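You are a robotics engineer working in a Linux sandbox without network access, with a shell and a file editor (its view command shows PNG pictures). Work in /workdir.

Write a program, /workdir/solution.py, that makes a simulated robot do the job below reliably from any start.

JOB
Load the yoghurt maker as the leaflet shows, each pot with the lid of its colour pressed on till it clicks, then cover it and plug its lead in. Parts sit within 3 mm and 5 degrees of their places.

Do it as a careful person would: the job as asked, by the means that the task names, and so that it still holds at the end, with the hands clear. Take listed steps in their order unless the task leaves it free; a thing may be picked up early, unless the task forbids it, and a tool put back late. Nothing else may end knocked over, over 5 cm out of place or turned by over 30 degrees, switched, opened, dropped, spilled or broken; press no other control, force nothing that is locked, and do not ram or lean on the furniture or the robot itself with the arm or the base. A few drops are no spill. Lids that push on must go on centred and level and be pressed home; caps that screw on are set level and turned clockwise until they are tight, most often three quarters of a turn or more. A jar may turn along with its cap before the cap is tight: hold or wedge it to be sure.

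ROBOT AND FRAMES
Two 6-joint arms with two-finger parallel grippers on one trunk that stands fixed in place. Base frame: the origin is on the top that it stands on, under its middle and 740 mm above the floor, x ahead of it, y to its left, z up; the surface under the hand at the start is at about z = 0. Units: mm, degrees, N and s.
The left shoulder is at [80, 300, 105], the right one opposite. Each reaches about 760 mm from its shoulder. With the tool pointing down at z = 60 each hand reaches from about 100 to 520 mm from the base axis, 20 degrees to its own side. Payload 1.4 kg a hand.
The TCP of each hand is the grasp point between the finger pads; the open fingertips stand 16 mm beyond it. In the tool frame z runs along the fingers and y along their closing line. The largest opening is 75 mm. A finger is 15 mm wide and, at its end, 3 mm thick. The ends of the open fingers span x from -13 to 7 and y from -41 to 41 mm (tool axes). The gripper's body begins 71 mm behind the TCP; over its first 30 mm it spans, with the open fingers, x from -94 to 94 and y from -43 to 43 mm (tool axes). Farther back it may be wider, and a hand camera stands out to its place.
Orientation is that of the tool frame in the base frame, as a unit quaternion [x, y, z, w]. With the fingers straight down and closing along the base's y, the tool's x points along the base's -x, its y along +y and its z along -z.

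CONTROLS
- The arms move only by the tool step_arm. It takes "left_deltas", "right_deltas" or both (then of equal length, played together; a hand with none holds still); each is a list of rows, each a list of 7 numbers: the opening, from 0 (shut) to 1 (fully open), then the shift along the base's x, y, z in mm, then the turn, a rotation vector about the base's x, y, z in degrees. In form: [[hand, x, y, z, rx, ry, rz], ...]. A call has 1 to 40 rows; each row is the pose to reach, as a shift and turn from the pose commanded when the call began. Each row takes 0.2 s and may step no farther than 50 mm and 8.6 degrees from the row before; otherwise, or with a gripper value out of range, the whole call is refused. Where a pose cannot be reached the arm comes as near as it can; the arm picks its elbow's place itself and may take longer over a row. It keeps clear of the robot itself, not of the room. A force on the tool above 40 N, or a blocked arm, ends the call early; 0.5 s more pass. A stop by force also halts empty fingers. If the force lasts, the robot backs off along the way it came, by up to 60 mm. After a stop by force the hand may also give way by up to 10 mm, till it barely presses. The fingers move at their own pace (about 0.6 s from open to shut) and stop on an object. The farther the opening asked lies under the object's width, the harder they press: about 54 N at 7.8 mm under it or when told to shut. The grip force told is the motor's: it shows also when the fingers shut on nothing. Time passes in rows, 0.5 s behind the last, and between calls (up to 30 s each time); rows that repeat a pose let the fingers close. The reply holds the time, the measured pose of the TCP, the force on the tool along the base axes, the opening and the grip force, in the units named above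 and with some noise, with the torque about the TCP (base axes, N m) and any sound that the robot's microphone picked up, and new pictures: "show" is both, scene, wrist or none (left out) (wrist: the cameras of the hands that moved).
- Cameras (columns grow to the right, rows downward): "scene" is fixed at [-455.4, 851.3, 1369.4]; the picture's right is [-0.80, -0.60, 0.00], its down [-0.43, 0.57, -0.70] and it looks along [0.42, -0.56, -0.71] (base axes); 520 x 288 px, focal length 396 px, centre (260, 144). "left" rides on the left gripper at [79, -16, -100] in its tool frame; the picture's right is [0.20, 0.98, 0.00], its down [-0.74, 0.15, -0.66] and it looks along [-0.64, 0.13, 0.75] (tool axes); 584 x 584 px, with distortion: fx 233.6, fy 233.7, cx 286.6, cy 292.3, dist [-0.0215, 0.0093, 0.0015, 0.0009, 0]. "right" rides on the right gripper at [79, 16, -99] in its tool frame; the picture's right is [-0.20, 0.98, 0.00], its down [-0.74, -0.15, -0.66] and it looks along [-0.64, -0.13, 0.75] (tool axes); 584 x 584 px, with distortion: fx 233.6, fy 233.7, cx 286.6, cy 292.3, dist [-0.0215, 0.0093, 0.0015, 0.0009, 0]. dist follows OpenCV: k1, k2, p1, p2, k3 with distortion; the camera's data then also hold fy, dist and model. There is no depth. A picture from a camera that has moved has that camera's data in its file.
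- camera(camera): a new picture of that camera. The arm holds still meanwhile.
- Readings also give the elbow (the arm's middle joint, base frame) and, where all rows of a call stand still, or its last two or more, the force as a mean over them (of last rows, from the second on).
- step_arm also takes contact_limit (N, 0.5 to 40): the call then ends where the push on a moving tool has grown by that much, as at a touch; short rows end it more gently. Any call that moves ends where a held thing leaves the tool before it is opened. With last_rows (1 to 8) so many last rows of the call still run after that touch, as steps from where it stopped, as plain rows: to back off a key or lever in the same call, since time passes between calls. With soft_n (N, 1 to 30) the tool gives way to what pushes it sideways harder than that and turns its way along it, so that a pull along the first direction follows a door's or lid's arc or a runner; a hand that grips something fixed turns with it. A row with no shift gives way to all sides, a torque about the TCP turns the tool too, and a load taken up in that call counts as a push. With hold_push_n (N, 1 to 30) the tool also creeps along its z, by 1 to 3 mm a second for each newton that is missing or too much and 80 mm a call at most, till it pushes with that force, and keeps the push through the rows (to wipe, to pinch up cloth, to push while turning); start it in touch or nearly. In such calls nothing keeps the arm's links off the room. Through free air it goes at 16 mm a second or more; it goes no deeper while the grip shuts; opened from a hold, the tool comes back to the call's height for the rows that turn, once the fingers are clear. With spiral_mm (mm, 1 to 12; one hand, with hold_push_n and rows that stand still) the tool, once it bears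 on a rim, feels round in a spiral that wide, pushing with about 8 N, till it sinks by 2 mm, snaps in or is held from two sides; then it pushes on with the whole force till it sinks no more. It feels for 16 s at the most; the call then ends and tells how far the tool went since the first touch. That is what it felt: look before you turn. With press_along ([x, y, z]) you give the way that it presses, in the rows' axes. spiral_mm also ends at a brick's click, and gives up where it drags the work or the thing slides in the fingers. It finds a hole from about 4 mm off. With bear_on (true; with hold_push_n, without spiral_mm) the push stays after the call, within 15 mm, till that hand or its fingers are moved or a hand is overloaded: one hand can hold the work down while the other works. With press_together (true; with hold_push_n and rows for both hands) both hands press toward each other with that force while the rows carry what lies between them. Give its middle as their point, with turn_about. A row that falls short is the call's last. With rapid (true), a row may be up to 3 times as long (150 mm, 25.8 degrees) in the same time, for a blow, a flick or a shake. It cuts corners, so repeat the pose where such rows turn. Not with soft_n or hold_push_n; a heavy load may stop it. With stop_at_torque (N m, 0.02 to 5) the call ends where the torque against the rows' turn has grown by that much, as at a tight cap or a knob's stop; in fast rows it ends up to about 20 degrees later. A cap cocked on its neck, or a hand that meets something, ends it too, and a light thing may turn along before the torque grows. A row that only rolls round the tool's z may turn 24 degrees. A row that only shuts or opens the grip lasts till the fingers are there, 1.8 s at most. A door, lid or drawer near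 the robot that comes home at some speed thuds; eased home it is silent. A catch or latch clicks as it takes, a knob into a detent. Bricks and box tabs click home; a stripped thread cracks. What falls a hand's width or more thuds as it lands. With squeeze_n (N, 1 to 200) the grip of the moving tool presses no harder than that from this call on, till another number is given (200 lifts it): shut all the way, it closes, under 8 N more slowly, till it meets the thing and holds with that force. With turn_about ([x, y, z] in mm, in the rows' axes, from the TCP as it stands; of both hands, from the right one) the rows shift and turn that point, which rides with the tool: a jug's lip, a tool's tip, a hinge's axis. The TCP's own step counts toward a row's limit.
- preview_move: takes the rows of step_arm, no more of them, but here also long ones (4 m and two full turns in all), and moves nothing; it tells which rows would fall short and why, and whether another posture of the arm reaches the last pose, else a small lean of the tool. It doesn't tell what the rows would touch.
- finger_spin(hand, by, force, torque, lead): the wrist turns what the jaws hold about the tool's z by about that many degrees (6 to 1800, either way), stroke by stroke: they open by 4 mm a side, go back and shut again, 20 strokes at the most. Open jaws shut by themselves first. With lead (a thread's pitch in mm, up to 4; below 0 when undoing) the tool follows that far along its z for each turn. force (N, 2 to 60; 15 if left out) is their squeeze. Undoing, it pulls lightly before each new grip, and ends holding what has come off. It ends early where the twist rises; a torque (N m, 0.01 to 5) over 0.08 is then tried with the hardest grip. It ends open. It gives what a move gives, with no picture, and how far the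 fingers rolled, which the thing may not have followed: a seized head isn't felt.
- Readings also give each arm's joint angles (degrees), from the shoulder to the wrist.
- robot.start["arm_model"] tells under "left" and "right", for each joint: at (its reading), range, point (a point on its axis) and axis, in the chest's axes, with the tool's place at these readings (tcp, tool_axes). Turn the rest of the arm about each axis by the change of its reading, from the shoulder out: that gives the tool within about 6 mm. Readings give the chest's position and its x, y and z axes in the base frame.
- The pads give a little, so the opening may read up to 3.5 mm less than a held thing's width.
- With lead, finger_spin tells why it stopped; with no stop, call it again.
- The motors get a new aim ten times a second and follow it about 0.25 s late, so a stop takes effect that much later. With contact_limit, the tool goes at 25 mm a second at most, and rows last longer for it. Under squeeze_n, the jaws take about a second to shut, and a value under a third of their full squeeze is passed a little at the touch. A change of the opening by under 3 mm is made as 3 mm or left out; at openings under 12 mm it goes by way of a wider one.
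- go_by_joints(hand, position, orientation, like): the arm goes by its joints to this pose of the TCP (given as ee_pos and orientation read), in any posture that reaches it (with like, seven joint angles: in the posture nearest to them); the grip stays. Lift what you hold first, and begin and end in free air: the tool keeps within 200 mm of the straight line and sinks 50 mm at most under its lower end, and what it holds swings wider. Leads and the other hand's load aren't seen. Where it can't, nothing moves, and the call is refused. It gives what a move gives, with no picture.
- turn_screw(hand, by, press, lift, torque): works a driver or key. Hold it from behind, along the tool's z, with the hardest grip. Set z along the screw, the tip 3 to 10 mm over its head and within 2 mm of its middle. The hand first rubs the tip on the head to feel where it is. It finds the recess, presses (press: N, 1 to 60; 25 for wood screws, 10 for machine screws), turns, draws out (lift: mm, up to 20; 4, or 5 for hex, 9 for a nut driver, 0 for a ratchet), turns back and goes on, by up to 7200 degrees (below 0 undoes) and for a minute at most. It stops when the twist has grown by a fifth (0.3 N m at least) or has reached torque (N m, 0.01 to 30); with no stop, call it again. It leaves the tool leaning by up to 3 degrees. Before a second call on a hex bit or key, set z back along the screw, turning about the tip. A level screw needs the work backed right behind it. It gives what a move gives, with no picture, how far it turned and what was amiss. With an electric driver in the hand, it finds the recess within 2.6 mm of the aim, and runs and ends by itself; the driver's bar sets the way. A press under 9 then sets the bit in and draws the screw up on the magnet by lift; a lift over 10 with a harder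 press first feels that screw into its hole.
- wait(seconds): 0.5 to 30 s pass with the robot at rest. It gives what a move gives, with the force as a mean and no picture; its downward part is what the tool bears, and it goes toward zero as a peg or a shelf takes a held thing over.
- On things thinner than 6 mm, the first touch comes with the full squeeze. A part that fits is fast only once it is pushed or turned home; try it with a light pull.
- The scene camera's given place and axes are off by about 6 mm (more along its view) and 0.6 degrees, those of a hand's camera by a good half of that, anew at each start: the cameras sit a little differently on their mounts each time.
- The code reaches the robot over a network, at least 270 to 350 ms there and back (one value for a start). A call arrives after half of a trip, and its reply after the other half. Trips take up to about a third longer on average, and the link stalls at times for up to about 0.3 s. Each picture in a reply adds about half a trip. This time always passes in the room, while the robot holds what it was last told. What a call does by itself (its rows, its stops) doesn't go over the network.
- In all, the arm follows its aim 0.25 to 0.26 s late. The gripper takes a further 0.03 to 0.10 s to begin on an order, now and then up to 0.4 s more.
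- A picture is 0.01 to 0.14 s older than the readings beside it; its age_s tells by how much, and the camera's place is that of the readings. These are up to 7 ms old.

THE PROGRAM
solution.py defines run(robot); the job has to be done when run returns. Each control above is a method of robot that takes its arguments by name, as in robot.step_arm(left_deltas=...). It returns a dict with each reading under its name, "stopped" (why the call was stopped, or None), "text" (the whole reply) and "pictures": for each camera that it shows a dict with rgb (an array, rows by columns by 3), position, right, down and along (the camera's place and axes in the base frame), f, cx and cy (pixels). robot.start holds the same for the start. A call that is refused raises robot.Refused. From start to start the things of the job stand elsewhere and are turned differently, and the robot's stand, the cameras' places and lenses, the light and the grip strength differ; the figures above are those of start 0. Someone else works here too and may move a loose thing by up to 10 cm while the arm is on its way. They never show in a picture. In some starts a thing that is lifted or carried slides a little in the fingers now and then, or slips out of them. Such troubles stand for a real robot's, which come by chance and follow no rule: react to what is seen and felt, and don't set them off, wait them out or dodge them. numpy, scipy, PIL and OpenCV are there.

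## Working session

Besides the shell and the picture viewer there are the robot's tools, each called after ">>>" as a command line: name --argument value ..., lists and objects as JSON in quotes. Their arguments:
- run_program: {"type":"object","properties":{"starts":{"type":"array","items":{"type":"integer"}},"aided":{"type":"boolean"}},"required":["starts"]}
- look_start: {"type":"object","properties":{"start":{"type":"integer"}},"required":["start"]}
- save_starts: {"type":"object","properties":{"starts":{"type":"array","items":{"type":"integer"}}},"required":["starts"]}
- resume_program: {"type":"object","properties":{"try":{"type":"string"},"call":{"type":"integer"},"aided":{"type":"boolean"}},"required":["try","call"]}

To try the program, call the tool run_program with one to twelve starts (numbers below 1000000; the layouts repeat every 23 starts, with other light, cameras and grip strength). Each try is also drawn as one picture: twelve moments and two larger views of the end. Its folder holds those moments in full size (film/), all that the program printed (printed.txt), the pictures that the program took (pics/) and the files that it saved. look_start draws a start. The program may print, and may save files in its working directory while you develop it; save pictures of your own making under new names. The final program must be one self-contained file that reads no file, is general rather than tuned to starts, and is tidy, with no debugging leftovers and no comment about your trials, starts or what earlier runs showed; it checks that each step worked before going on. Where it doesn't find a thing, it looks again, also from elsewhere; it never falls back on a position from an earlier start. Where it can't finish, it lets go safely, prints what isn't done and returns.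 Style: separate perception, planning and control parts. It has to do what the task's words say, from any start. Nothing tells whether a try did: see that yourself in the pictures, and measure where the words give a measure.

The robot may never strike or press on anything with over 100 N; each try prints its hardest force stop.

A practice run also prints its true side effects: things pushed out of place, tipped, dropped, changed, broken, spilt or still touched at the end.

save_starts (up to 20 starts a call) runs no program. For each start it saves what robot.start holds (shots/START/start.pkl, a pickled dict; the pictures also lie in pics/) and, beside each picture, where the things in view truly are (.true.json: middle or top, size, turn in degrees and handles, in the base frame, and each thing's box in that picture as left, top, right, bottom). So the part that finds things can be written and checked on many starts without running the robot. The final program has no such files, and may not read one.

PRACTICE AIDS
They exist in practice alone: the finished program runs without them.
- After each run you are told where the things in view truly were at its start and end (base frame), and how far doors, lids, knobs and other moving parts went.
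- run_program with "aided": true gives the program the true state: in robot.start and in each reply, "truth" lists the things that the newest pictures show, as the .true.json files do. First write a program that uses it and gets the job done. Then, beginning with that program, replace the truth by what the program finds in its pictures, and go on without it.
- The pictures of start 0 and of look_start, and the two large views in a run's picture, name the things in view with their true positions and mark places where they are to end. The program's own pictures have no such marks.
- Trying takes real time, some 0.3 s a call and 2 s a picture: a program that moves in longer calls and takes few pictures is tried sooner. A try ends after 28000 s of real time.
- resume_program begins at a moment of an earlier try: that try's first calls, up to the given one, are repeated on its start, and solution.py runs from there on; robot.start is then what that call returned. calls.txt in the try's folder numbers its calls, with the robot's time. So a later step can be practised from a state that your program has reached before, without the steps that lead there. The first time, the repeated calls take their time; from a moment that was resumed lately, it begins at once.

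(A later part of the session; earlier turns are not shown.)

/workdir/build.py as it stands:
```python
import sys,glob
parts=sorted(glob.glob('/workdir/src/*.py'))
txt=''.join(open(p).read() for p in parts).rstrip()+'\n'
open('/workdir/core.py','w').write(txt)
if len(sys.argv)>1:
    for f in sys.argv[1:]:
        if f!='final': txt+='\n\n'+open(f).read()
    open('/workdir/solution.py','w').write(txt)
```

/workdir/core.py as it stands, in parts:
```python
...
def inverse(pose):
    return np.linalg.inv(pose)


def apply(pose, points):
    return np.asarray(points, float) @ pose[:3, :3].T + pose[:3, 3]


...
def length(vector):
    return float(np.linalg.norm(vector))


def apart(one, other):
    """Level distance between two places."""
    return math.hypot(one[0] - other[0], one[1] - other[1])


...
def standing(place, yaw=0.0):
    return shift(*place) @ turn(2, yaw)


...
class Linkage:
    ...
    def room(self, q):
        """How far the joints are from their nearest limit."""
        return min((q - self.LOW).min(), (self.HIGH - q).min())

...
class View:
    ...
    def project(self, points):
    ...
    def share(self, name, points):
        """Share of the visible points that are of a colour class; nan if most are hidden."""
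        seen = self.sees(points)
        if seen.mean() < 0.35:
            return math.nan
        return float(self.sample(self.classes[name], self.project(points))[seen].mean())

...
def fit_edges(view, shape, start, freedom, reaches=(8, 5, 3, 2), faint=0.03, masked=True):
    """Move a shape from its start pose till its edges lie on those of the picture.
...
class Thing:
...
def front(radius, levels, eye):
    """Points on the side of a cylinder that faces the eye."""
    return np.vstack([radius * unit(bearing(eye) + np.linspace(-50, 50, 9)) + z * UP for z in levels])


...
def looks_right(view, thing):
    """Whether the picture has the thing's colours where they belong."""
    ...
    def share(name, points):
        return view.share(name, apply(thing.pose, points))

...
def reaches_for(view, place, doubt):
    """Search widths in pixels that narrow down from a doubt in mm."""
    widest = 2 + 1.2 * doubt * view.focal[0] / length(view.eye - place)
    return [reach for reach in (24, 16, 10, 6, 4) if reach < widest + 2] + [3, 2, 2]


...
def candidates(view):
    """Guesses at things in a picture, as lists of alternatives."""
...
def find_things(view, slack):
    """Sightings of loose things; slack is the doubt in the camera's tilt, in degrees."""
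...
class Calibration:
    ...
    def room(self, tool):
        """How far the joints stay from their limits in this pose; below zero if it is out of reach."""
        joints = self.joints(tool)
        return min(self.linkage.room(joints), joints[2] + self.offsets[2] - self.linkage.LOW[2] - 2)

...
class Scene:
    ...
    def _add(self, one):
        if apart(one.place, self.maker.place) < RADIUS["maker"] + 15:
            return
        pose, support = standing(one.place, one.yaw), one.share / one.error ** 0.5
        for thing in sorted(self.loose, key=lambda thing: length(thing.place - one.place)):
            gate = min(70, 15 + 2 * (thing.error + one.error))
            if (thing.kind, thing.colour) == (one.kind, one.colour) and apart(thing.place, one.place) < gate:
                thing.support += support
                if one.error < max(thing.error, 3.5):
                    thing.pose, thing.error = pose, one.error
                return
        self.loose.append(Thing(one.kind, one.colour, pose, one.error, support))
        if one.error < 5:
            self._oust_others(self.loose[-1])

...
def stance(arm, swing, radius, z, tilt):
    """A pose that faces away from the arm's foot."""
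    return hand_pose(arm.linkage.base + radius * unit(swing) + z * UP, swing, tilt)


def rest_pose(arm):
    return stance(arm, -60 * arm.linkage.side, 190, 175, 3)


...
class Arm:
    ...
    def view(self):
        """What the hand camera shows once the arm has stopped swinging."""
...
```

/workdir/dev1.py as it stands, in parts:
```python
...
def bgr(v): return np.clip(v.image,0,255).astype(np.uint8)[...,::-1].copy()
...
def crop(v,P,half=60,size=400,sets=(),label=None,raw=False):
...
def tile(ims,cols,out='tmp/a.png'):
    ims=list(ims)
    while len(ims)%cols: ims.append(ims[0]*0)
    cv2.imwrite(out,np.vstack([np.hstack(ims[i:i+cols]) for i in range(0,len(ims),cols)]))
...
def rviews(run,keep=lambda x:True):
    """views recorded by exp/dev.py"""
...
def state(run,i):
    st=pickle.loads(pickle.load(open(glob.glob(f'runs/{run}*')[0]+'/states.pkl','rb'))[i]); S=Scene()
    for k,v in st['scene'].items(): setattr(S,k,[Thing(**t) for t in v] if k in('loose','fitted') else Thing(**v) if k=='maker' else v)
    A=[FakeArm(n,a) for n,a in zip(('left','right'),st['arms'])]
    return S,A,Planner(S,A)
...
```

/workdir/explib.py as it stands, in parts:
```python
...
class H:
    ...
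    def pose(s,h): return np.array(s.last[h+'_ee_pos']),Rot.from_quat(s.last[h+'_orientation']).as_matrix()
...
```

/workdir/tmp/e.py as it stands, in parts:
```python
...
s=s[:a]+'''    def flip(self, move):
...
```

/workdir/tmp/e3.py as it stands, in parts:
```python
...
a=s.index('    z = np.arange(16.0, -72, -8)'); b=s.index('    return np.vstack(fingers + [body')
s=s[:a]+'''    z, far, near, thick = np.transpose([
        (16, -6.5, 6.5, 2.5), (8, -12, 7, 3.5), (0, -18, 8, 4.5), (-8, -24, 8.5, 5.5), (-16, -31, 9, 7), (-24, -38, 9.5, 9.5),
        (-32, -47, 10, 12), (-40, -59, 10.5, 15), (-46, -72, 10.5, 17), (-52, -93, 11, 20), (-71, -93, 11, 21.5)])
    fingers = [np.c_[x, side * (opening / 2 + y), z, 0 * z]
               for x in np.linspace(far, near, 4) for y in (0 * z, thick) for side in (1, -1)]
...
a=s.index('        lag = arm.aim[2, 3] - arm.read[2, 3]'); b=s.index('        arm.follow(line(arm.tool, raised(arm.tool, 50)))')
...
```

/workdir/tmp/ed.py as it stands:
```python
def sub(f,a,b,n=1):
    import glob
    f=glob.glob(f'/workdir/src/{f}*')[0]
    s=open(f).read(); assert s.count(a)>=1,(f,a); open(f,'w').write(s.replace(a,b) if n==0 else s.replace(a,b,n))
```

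```bash
cd /workdir && cat src/45*; sed -n 181,207p src/40*; cat > tmp/g2.py <<'EOF'
from dev1 import *
R=rviews('068_start106',lambda x:x['n'] in(66,186))
ims=[]
for n,v in R.items():
    ims.append(cv2.resize(bgr(v)[::-1,::-1],(500,500))); ims.append(crop(v,[157,152,32],70,500))
    print(n,v.eye,v.project(np.array([157,152,32.])))
tile(ims,2)
EOF
./py tmp/g2.py
```

```text
# =============================================================================
# Perception: finding things in pictures
# =============================================================================

CELL, SIGHT = 5.0, 880.0
GRID = np.stack(np.meshgrid(np.arange(-120, 950, CELL), np.arange(-900, 901, CELL), [0.0], indexing="ij"), -1)[:, :, 0]


def overhead(view, name, z):
    """A colour class as seen from above on a level plane, and where that plane is seen."""
    pixels = view.project(GRID + z * UP)
    seen = view.sample(view.clear, pixels) * (np.linalg.norm(GRID - view.eye, axis=2) < SIGHT)
    return view.sample(view.classes[name], pixels) * seen, seen


def overhead_of_all(views, name, z):
    parts = [overhead(view, name, z) for view in views]
    seen = sum(part[1] for part in parts)
    return sum(part[0] for part in parts) / np.maximum(seen, 1), np.minimum(seen, 1)


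def ring_share(layer, inner, outer, least=0.5):
    """For each cell, the class's share in a ring round it; nan where too little is seen."""
    steps = np.arange(-(outer // CELL), outer // CELL + 1) * CELL
    distance = np.hypot(*np.meshgrid(steps, steps))
    kernel = ((distance >= inner) & (distance <= outer)).astype(np.float32)
    hits, seen = (cv2.filter2D(part, -1, kernel / kernel.sum(), borderType=cv2.BORDER_CONSTANT) for part in layer)
    return np.where(seen > least, hits / np.maximum(seen, 1e-6), np.nan)


def peaks(score, least, apart, most):
    """Places of the best local maxima of a score over the grid."""
    score = cv2.GaussianBlur(np.nan_to_num(score, nan=0.0), (0, 0), 1)
    cells = np.argwhere((score == ndimage.maximum_filter(score, int(apart / CELL))) & (score > least))
    places = []
    for cell in sorted(map(tuple, cells), key=lambda cell: -score[cell]):
        if all(length(GRID[cell] - other) > apart / 2 for other in places):
            places.append(GRID[cell])
    return places[:most]


def round_spots(view, name, z, radius, most, margin=8):
    """Places where a colour class fills a disc and little of the ring round it, the nearest first."""
    layer = overhead(view, name, z)
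    inside, around = ring_share(layer, 0, radius), ring_share(layer, radius + margin, radius + margin + 8, 0.3)
    return sorted(peaks(np.where(inside > 0.6, inside - around, 0), 0.3, 45, most),
                  key=lambda place: length(place - view.eye))


def pot_spots(view):
    """Places with a white disc over them, or with a pale top over something that stands out on the table."""
    table = overhead(view, "table", 6)
    upright = (ring_share(table, 0, 18) < 0.3) & (ring_share(overhead(view, "pale", FILL_LEVEL), 0, 17) > 0.8)
    feet = peaks(np.where(upright, ring_share(table, 31, 39), 0), 0.3, 45, 12)
    return round_spots(view, "white", FILL_LEVEL, 19, 14) + feet


@dataclass(eq=False)
class Sighting:
    """One thing in one picture."""
    view: View
    kind: str
    colour: str
    local: np.ndarray   # its middle in the camera's frame
    yaw: float
    share: float

    @property
    def place(self):
        """Where its sight line puts its foot on the table."""
        ray = self.view.camera[:3, :3] @ self.local
        return (self.view.eye + ray * (MIDDLE[self.kind] - self.view.eye[2]) / ray[2]) * [1, 1, 0]

    @property
    def error(self):
        """How far that place may be off, by the camera's tilt and, if it is low, by its height."""
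        distance, height = length(self.local), max(self.view.eye[2] - MIDDLE[self.kind], 1)
        return 1 + (0.008 * distance + 10 * max(0.0, 1 - height / 100)) * distance / height


def sighting(view, thing, share):
    local = apply(inverse(view.camera) @ thing.pose, MIDDLE[thing.kind] * UP)
    return Sighting(view, thing.kind, thing.colour, local, bearing(thing.pose[:, 0]), share)


def reaches_for(view, place, doubt):
    """Search widths in pixels that narrow down from a doubt in mm."""
    widest = 2 + 1.2 * doubt * view.focal[0] / length(view.eye - place)
    return [reach for reach in (24, 16, 10, 6, 4) if reach < widest + 2] + [3, 2, 2]


def fit_standing(view, thing, doubt, rise, enough=2.0):
    """A thing on the table as this picture has it, with the share of its edges found; None if it is not there.

    Its colours have to be right too, unless enough of its edges are found.
    """
    freedom = [doubt, doubt, rise, 0, 0, 12 if thing.kind == "plug" else 0]
    fit = fit_edges(view, thing.edges, thing.pose, freedom, reaches_for(view, thing.place, doubt))
    found = replace(thing, pose=fit.pose)
    stands = fit.share > 0.63 and fit.count >= 14 and abs(found.place[2]) < 4 + 3 * rise
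    return (found, fit.share) if stands and (fit.share > enough or looks_right(view, found)) else None


def plug_ways(view, place):
    """The likeliest turns of a plug lying here: its lead leaves at the tail."""
    def evidence(yaw):
        pose = standing(place, yaw)
        body = [(x, y, 10) for x in (-12, 0, 12) for y in (-6, 0, 6)] + [(22, 0, 8), (-22, 0, 8), (-30, 0, 5)]
        around = [(x, y, 4) for x in (-10, 0, 10) for y in (-19, 19)] + [(40, y, 4) for y in (-8, 0, 8)]
        return np.nan_to_num(view.share("dark", apply(pose, body)) - view.share("dark", apply(pose, around)))

    best = max(range(0, 360, 15), key=evidence)
    return best, best + 180


def has_lead(view, plug):
    """Whether a dark line runs off behind the plug."""
    rows = apply(plug.pose, [[(-behind, y, 4) for y in range(-14, 15, 2)] for behind in (36, 42, 48, 54)])
    green = np.maximum(view.sample(view.image, view.project(rows))[..., 1], 1)
    return np.mean(view.sees(rows).all(1) * (1 - green.min(1) / green.mean(1))) > 0.15


def candidates(view):
    """Guesses at things in a picture, as lists of alternatives."""
    for place in pot_spots(view):
        label = place + front(27, (28, 34, 40), view.eye - place)
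        colours = [colour for colour in ("yellow", "purple") if view.share(colour, label) > 0.15] or ["white"]
        yield [Thing("pot", colour, standing(place)) for colour in colours]
    for colour in ("yellow", "purple", "white"):
        for place in round_spots(view, colour, 10, 26, 8):
            yield [Thing("lid", colour, standing(place))]
    for place in round_spots(view, "green", MIDDLE["cover"], 13, 4, 20):
        yield [Thing("cover", "green", standing(place))]
    for place in round_spots(view, "dark", 10, 9, 4, 22):
        yield [Thing("plug", "dark", standing(place, yaw)) for yaw in plug_ways(view, place)]


def find_things(view, slack):
    """Sightings of loose things; slack is the doubt in the camera's tilt, in degrees."""
    found, blockers = [], list(view.blockers)
    for guesses in candidates(view):
        rise = 1.5 + math.radians(slack) * length(guesses[0].place - view.eye)
        fits = [fit for fit in (fit_standing(view, guess, rise + 8, rise) for guess in guesses)
                if fit and (fit[0].kind != "plug" or has_lead(view, fit[0]))]
        if fits:
            thing, share = max(fits, key=lambda fit: fit[1])
            found.append(sighting(view, thing, share))
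            view.blockers.append(thing.blocker)
    view.blockers = blockers
    return found


def group(sightings, gate):
    """Sort sightings into groups that show the same thing."""
    groups = []
    for one in sorted(sightings, key=lambda one: one.error):
        near = [(length(one.place - members[0].place), index) for index, members in enumerate(groups)
                if (members[0].kind, members[0].colour) == (one.kind, one.colour)
                and all(other.view is not one.view for other in members)]
        if near and min(near)[0] < gate(one):
            groups[min(near)[1]].append(one)
        else:
            groups.append([one])
    return groups


def fit_maker(view, pose, doubt, shape=maker_edges):
    """The maker's pose in this view, starting from one that may be off by doubt."""
    return fit_edges(view, shape, pose, [doubt, doubt, 2.5, 0.6, 0.6, doubt * 0.7], reaches_for(view, pose[:3, 3], doubt))


def socket_evidence(views, pose):
    """How well a boss and, a quarter turn on, a panel stand out from the maker in this pose."""
    boss = [[x, y, 28.0] for x in (120, 124, 128) for y in (-9, 0, 9)]
    panel = [[x, 119.0, z] for x in (-30, -20, -10, 0, 10, 20, 30) for z in (14, 22, 30)]
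    beside = [[x, y, 28.0] for x in (124, 128) for y in (-32, -28, 28, 32)]
    score = 0.0
    for view in views:
        kept, view.blockers = view.blockers, [(pose, RADIUS["maker"], HEIGHT["maker"])]
        score += np.nan_to_num(view.share("table", apply(pose, beside)) - 2 * view.share("table", apply(pose, boss)))
        score += np.nan_to_num(2 * view.share("green", apply(pose, panel)))
        view.blockers = kept
    return score


def find_maker(views):
    """The empty maker's pose, or None."""
    inside = ring_share(overhead_of_all(views, "pale", DECK), 0, 100)
    around = ring_share(overhead_of_all(views, "table", DECK), 125, 150, 0.3)
    for place in peaks(np.where(inside > 0.6, inside + around, 0), 0.9, 150, 3):
        whole = apply(standing(place), rings((50, 100), DECK))
        best = max(views, key=lambda view: view.sees(whole).mean() / length(view.eye - place))
        fit = max((fit_maker(best, standing(place, yaw), 12) for yaw in range(0, 60, 10)), key=lambda fit: fit.count)
        if fit.share > 0.55 and fit.count > 60:
            pose = standing(fit.pose[:3, 3] * [1, 1, 0], bearing(fit.pose[:, 0]))
            return max((pose @ turn(2, 60 * k) for k in range(6)), key=lambda pose: socket_evidence(views, pose))
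    return None


def maker_sightings(views, pose):
    """For every other outer well, its sightings in the views that show the maker well."""
    fits = [(view, fit_maker(view, pose, 6)) for view in views]
    return [[sighting(view, Thing("maker", "white", fit.pose @ shift(*well)), fit.share)
             for view, fit in fits if fit.share > 0.55 and fit.count > 70] for well in WELLS[1::2]]

def looks_right(view, thing):
    """Whether the picture has the thing's colours where they belong."""
    eye = apply(inverse(thing.pose), view.eye)
    colour = "pale" if thing.colour == "white" else thing.colour

    def share(name, points):
        return view.share(name, apply(thing.pose, points))

    if thing.colour == "white" and eye[2] - MIDDLE[thing.kind] > 3.5 * length(eye[:2]):
        return False    # from straight above, any pot looks like a white lid
    on_table = not share("table", front(39, (0,), eye)) < 0.35
    if thing.kind == "pot":
        label = front(27, (28, 34, 40), eye)
        if thing.colour == "white":
            labelled = on_table and share("table", label) < 0.3 and share("yellow", label) + share("purple", label) < 0.1
        else:
            labelled = share(colour, label) > 0.5
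        return labelled and share("pale", rings((6, 12, 17), FILL_LEVEL)) > 0.85
    if thing.kind == "lid":
        return on_table and share(colour, rings((6, 13, 19, 24), 15)) > 0.85
    if thing.kind == "cover":
        return (share("green", front(14, (71, 75, 79), eye)) > 0.6 and share("green", rings((45, 70, 95), 55)) < 0.15
                and not share("table", front(107, (8, 20, 32), eye)) < 0.5)
    beside = [(x, y, 0) for x in (-12, 0, 12, 24) for y in (-30, 30)]
    return share("dark", rings((3, 6), 16, 8)) > 0.8 and share("table", beside) > 0.45


66 [102.74 128.97 212.49] [432.41 -13.71]
186 [109.67 229.77 263.4 ] [258.94 120.54]
```

View /workdir/tmp/a.png

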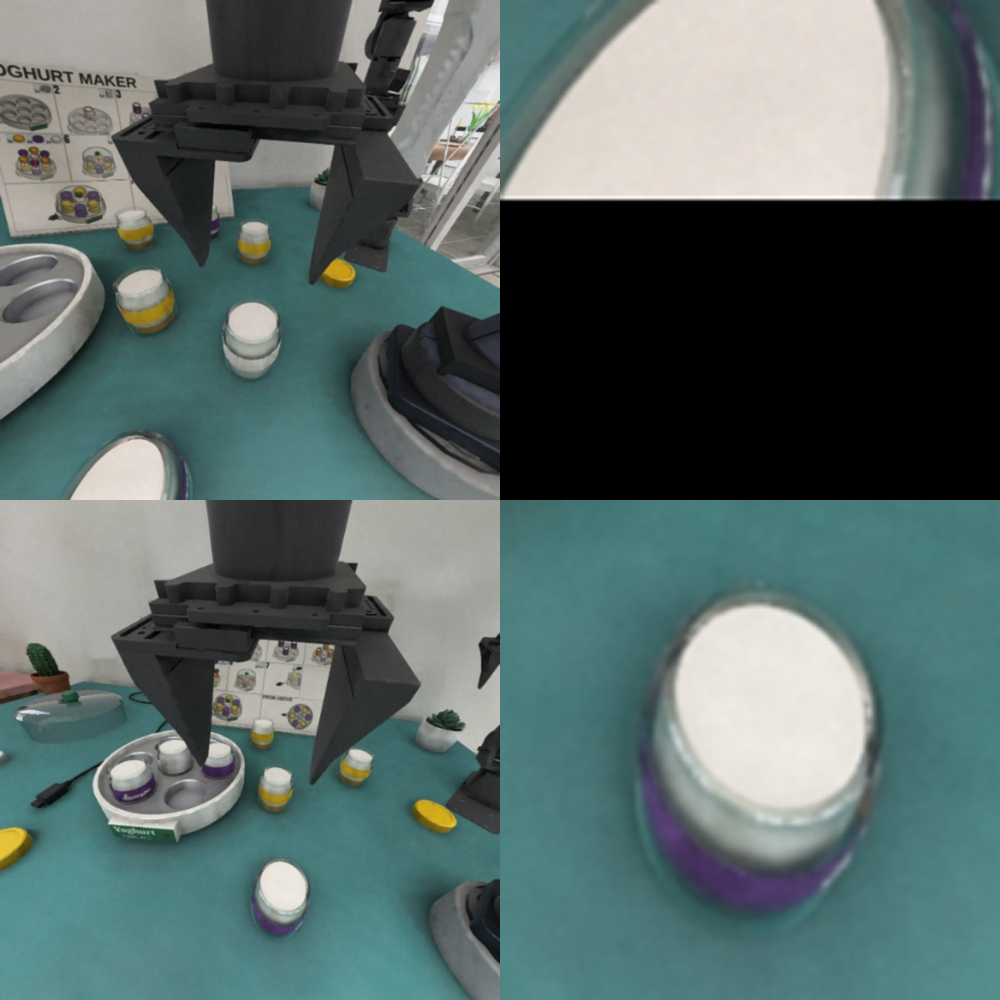

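```bash
cd /workdir && grep -n "def front" -A7 src/*; grep -n "def share" -A8 src/30*; cat > tmp/g3.py <<'EOF'
from dev1 import *
R=rviews('068_start106',lambda x:x['n'] in(66,186))
for n,v in R.items():
    print(n,[(s.kind,s.colour,s.place,round(s.share,2)) for s in find_things(v,.7) if apart(s.place,np.array([157,152,0]))<60])
    for g in candidates(v):
        if apart(g[0].place,np.array([157,152,0]))<60:
            for t in g:
                rise=1.5+math.radians(.7)*length(t.place-v.eye)
                f=fit_edges(v,t.edges,t.pose,[rise+8,rise+8,rise,0,0,0],reaches_for(v,t.place,rise+8)); t2=replace(t,pose=f.pose); eye=apply(inverse(f.pose),v.eye)
                print('  ',t.name,t.place,f.pose[:3,3],f.share,f.count,looks_right(v,t2),v.share('table',apply(f.pose,front(39,(0,),eye))),v.share('purple',apply(f.pose,front(27,(28,34,40),eye))))
EOF
./py tmp/g3.py
```

```text
src/40_shapes.py:168:def front(radius, levels, eye):
src/40_shapes.py-169-    """Points on the side of a cylinder that faces the eye."""
src/40_shapes.py-170-    return np.vstack([radius * unit(bearing(eye) + np.linspace(-50, 50, 9)) + z * UP for z in levels])
src/40_shapes.py-171-
src/40_shapes.py-172-
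src/40_shapes.py-173-def is_upturned(view, lid):
src/40_shapes.py-174-    """A lid's top is plain, while its hollow side shows a dark corner where the far wall meets the floor."""
src/40_shapes.py-175-    rows = apply(standing(lid.place, bearing(lid.place - view.eye)),
102:    def share(self, name, points):
103-        """Share of the visible points that are of a colour class; nan if most are hidden."""
104-        seen = self.sees(points)
105-        if seen.mean() < 0.35:
106-            return math.nan
107-        return float(self.sample(self.classes[name], self.project(points))[seen].mean())
108-
109-    def find_edges(self, pixels, normals, tones, reach):
110-        """Offsets along the normals to the best edge within reach, and its contrast."""
66 [('lid', 'white', array([172.01, 156.47,   0.  ]), 0.76)]
   purple pot [160. 145.   0.] [156.5  150.37   0.63] 0.7666666666666667 23 False nan nan
   white lid [175. 150.   0.] [172.21 156.56  -0.6 ] 0.7619047619047619 16 True nan 0.0
186 [('lid', 'white', array([164.17, 135.56,   0.  ]), 0.7)]
   white pot [155. 155.   0.] [155.64 150.99   0.69] 0.5967741935483871 37 False 1.0 0.8384894728660583
   white pot [155. 155.   0.] [155.64 150.99   0.69] 0.5967741935483871 37 False 1.0 0.8384894728660583
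   white lid [165. 135.   0.] [163.88 136.06   1.34] 0.6956521739130435 32 True 0.9089324474334717 0.0
```

```bash
cd /workdir && cat > tmp/e.py <<'EOF'
from ed import sub
sub('45','''if view.share(colour, label) > 0.15] or ["white"]
        yield [Thing("pot", colour, standing(place)) for colour in colours]''','''if view.share(colour, label) > 0.15]
        yield [Thing("pot", colour, standing(place)) for colour in colours or ("white", "yellow", "purple")]''')
sub('55','''        if one.error < 5:
            self._oust_others''','''        if one.error < 5 and (one.kind, one.colour) != ("lid", "white"):    # a pot's top can pass for a white lid
            self._oust_others''')
EOF
PYTHONPATH=tmp python3 tmp/e.py; ./py tmp/g3.py; cat > tmp/g4.py <<'EOF'
from dev1 import *
for run in sorted(glob.glob('runs/068_*')):
    S,A,P=state(run[5:],3)
    print(run[-3:],*[f'{a.calibration.room(rest_pose(a)):.1f}/{a.calibration.room(stance(a,-60*a.linkage.side,190,165,9)):.1f}/{a.calibration.room(stance(a,-60*a.linkage.side,200,175,10)):.1f}' for a in A],P.ceiling)
EOF
./py tmp/g4.py; grep -n "rest_pose" src/*; sed -n 1,103p src/60*
```

```text
66 [('lid', 'white', array([172.01, 156.47,   0.  ]), 0.76)]
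   purple pot [160. 145.   0.] [156.5  150.37   0.63] 0.7666666666666667 23 False nan nan
   white lid [175. 150.   0.] [172.21 156.56  -0.6 ] 0.7619047619047619 16 True nan 0.0
186 [('pot', 'purple', array([156.16, 150.81,   0.  ]), 0.81)]
   white pot [155. 155.   0.] [155.64 150.99   0.69] 0.5967741935483871 37 False 1.0 0.8384894728660583
   yellow pot [155. 155.   0.] [160.   143.85  -6.87] 0.4520547945205479 33 False 1.0 0.0
   purple pot [155. 155.   0.] [156.28 150.6   -0.56] 0.8055555555555556 58 True 1.0 0.8794480562210083
   white pot [155. 155.   0.] [155.64 150.99   0.69] 0.5967741935483871 37 False 1.0 0.8384894728660583
   yellow pot [155. 155.   0.] [160.   143.85  -6.87] 0.4520547945205479 33 False 1.0 0.0
   purple pot [155. 155.   0.] [156.28 150.6   -0.56] 0.8055555555555556 58 True 1.0 0.8794480562210083
   white lid [165. 135.   0.] [163.88 136.06   1.34] 0.6956521739130435 32 True 0.9089324474334717 0.0
100 2.3/8.8/7.9 3.9/10.4/9.5 118.0
101 4.6/11.0/10.2 2.1/8.6/7.7 118.0
102 1.7/8.2/7.3 -1.0/5.6/4.7 118.0
103 2.9/9.3/8.5 3.1/9.6/8.7 118.0
104 5.8/12.3/11.4 5.6/12.0/11.2 118.0
105 -1.1/5.5/4.6 1.5/7.9/7.1 118.0
106 3.2/9.6/8.7 -2.0/4.5/3.6 118.0
107 4.3/10.7/9.9 1.8/8.3/7.4 118.0
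108 3.0/9.5/8.6 3.4/9.9/9.0 118.0
109 3.2/9.8/8.9 4.8/11.3/10.4 118.0
src/60_room.py:109:def rest_pose(arm):
src/60_room.py:128:                   for rod in arm_rods(other.linkage, other.linkage.joints(rest_pose(other)))]
src/75_handle.py:18:        if apart(arm.tool[:3, 3], rest_pose(arm)[:3, 3]) > 30:
src/75_handle.py:19:            self.go(arm, rest_pose(arm))
# =============================================================================
# Planning: the room that a hand needs
# =============================================================================

MAST = [(0, 0, 56, 48), (0, 0, 30, 900)]        # upright cylinders: x, y, radius, top
MAST_GUARD = [(0, 0, 56, 62), (0, 0, 42, 900)]  # what the robot keeps hands out of
JOINT_MARGIN, LEAST_GAP, LEEWAY = 4.0, 1.5, 25.0


def hand_balls(arm, opening):
    """Balls (x, y, z, radius) in the tool frame that trace the fingers, the body, the wrist and the camera."""
    z, far, near, thick = np.transpose([
        (16, -6.5, 6.5, 2.5), (8, -12, 7, 3.5), (0, -18, 8, 4.5), (-8, -24, 8.5, 5.5), (-16, -31, 9, 7), (-24, -38, 9.5, 9.5),
        (-32, -47, 10, 12), (-40, -59, 10.5, 15), (-46, -72, 10.5, 17), (-52, -93, 11, 20), (-71, -93, 11, 21.5)])
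    fingers = [np.c_[x, side * (opening / 2 + y), z, 0 * z]
               for x in np.linspace(far, near, 4) for y in (0 * z, thick) for side in (1, -1)]
    body = list(product((-94, -42, 11), (-43, 0, 43), (-58, -101), (0,)))
    return np.vstack(fingers + [body, (-44, 0, -135, 35), (-44, 0, -175, 35), (84, 17 * arm.linkage.side, -105, 21)])


def load_balls(load):
    """Points round the foot of a held thing, in the tool frame. The wide cover may swing a good deal lower."""
    if load is None:
        return np.zeros((0, 4))
    swing = max(25.0, lean(inverse(load.pose) @ DOWN) - 20) if load.kind == "cover" else 0.0
    return np.c_[apply(load.pose, rings((RADIUS[load.kind],), -swing)), np.zeros(16)]


def gaps(poses, balls, solids):
    """For each upright cylinder, how near the balls come to it in these tool poses."""
    solids = np.array(solids, float)
    if not len(poses) or not len(balls):
        return np.full(len(solids), np.inf)
    points = np.vstack([apply(pose, balls[:, :3]) for pose in poses])[:, None]
    aside = np.hypot(points[..., 0] - solids[:, 0], points[..., 1] - solids[:, 1]) - solids[:, 2]
    above = points[..., 2] - solids[:, 3]
    distance = np.where((aside > 0) & (above > 0), np.hypot(aside, above), np.maximum(aside, above))
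    return (distance - np.tile(balls[:, 3], len(poses))[:, None]).min(0)


def arm_rods(linkage, joints):
    """Rods (end, end, radius) round an arm's base plate, shoulder and upper arm, which the robot keeps hands out of."""
    shoulder = linkage.frames(joints)[0]
    joint, elbow = apply(shoulder, [(0, 0, 0), (0, 0, linkage.UPPER)])
    return [(linkage.base + (0, -77, 26), linkage.base + (0, 77, 26), 45), (linkage.base + (0, 0, 85), joint, 54),
            (joint, elbow, 48)]


def rod_gap(points, sizes, start, end, radius):
    along = np.clip((points - start) @ (end - start) / length(end - start) ** 2, 0, 1)
    return (np.linalg.norm(points - start - np.outer(along, end - start), axis=1) - sizes).min() - radius


@dataclass
class Shaft:
    """The way up from a working pose to the height of travel."""
    pose: np.ndarray
    offsets: tuple = ((0.0,) * 6,)      # shifts and turns of the pose, by growing height
    cost: float = 0.0
    opening: float = FULL_OPENING       # of the fingers, for which there is room in it

    def at(self, height):
        offsets = np.transpose(self.offsets)
        change = [np.interp(height, offsets[2], values) for values in offsets]
        return moved(self.pose, np.r_[change[:2], height, change[3:]])

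    @property
    def height(self):
        return self.offsets[-1][2]

    @property
    def top(self):
        return self.at(self.height)

    def between(self, start, end):
        """Poses from one height to another."""
        return [self.at(height) for height in np.linspace(start, end, 2 + int(abs(end - start) / 20))]


def shaft_over(arm, pose, balls, ceiling, margin=JOINT_MARGIN, leeway=0.0):
    """Straight up till all balls are over the ceiling, or None if there is no way.

    Where the joints' range ends, the hand leans outwards by up to the leeway, and is drawn in.
    """
    calibration, inward = arm.calibration, unit(bearing(arm.linkage.base - pose[:3, 3]))
    rise = max(0.0, ceiling - (apply(pose, balls[:, :3])[:, 2] - balls[:, 3]).min())
    offsets, pull, tilt, strain = [], 0.0, 0.0, calibration.strain(pose)
    for height in np.linspace(0, rise, 1 + math.ceil(rise / 12)):
        while True:
            offset = np.r_[height * UP + pull * inward, tilt * np.cross(UP, inward)]
            there = moved(pose, offset)
            if calibration.room(there) >= margin and calibration.strain(there) <= strain:
                break
            if tilt + 1 <= min(leeway, height / 5):
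                tilt += 1
            elif pull + 4 <= 1.4 * height:
                pull += 4
            else:
                return None
        offsets.append(offset)
    return Shaft(pose, tuple(offsets))
```

```bash
cd /workdir && sed -i 's/return stance(arm, -60 \* arm.linkage.side, 190, 175, 3)/return stance(arm, -60 * arm.linkage.side, 190, 167, 9)/' src/60* && ./mk
```

```text
(no output)
```

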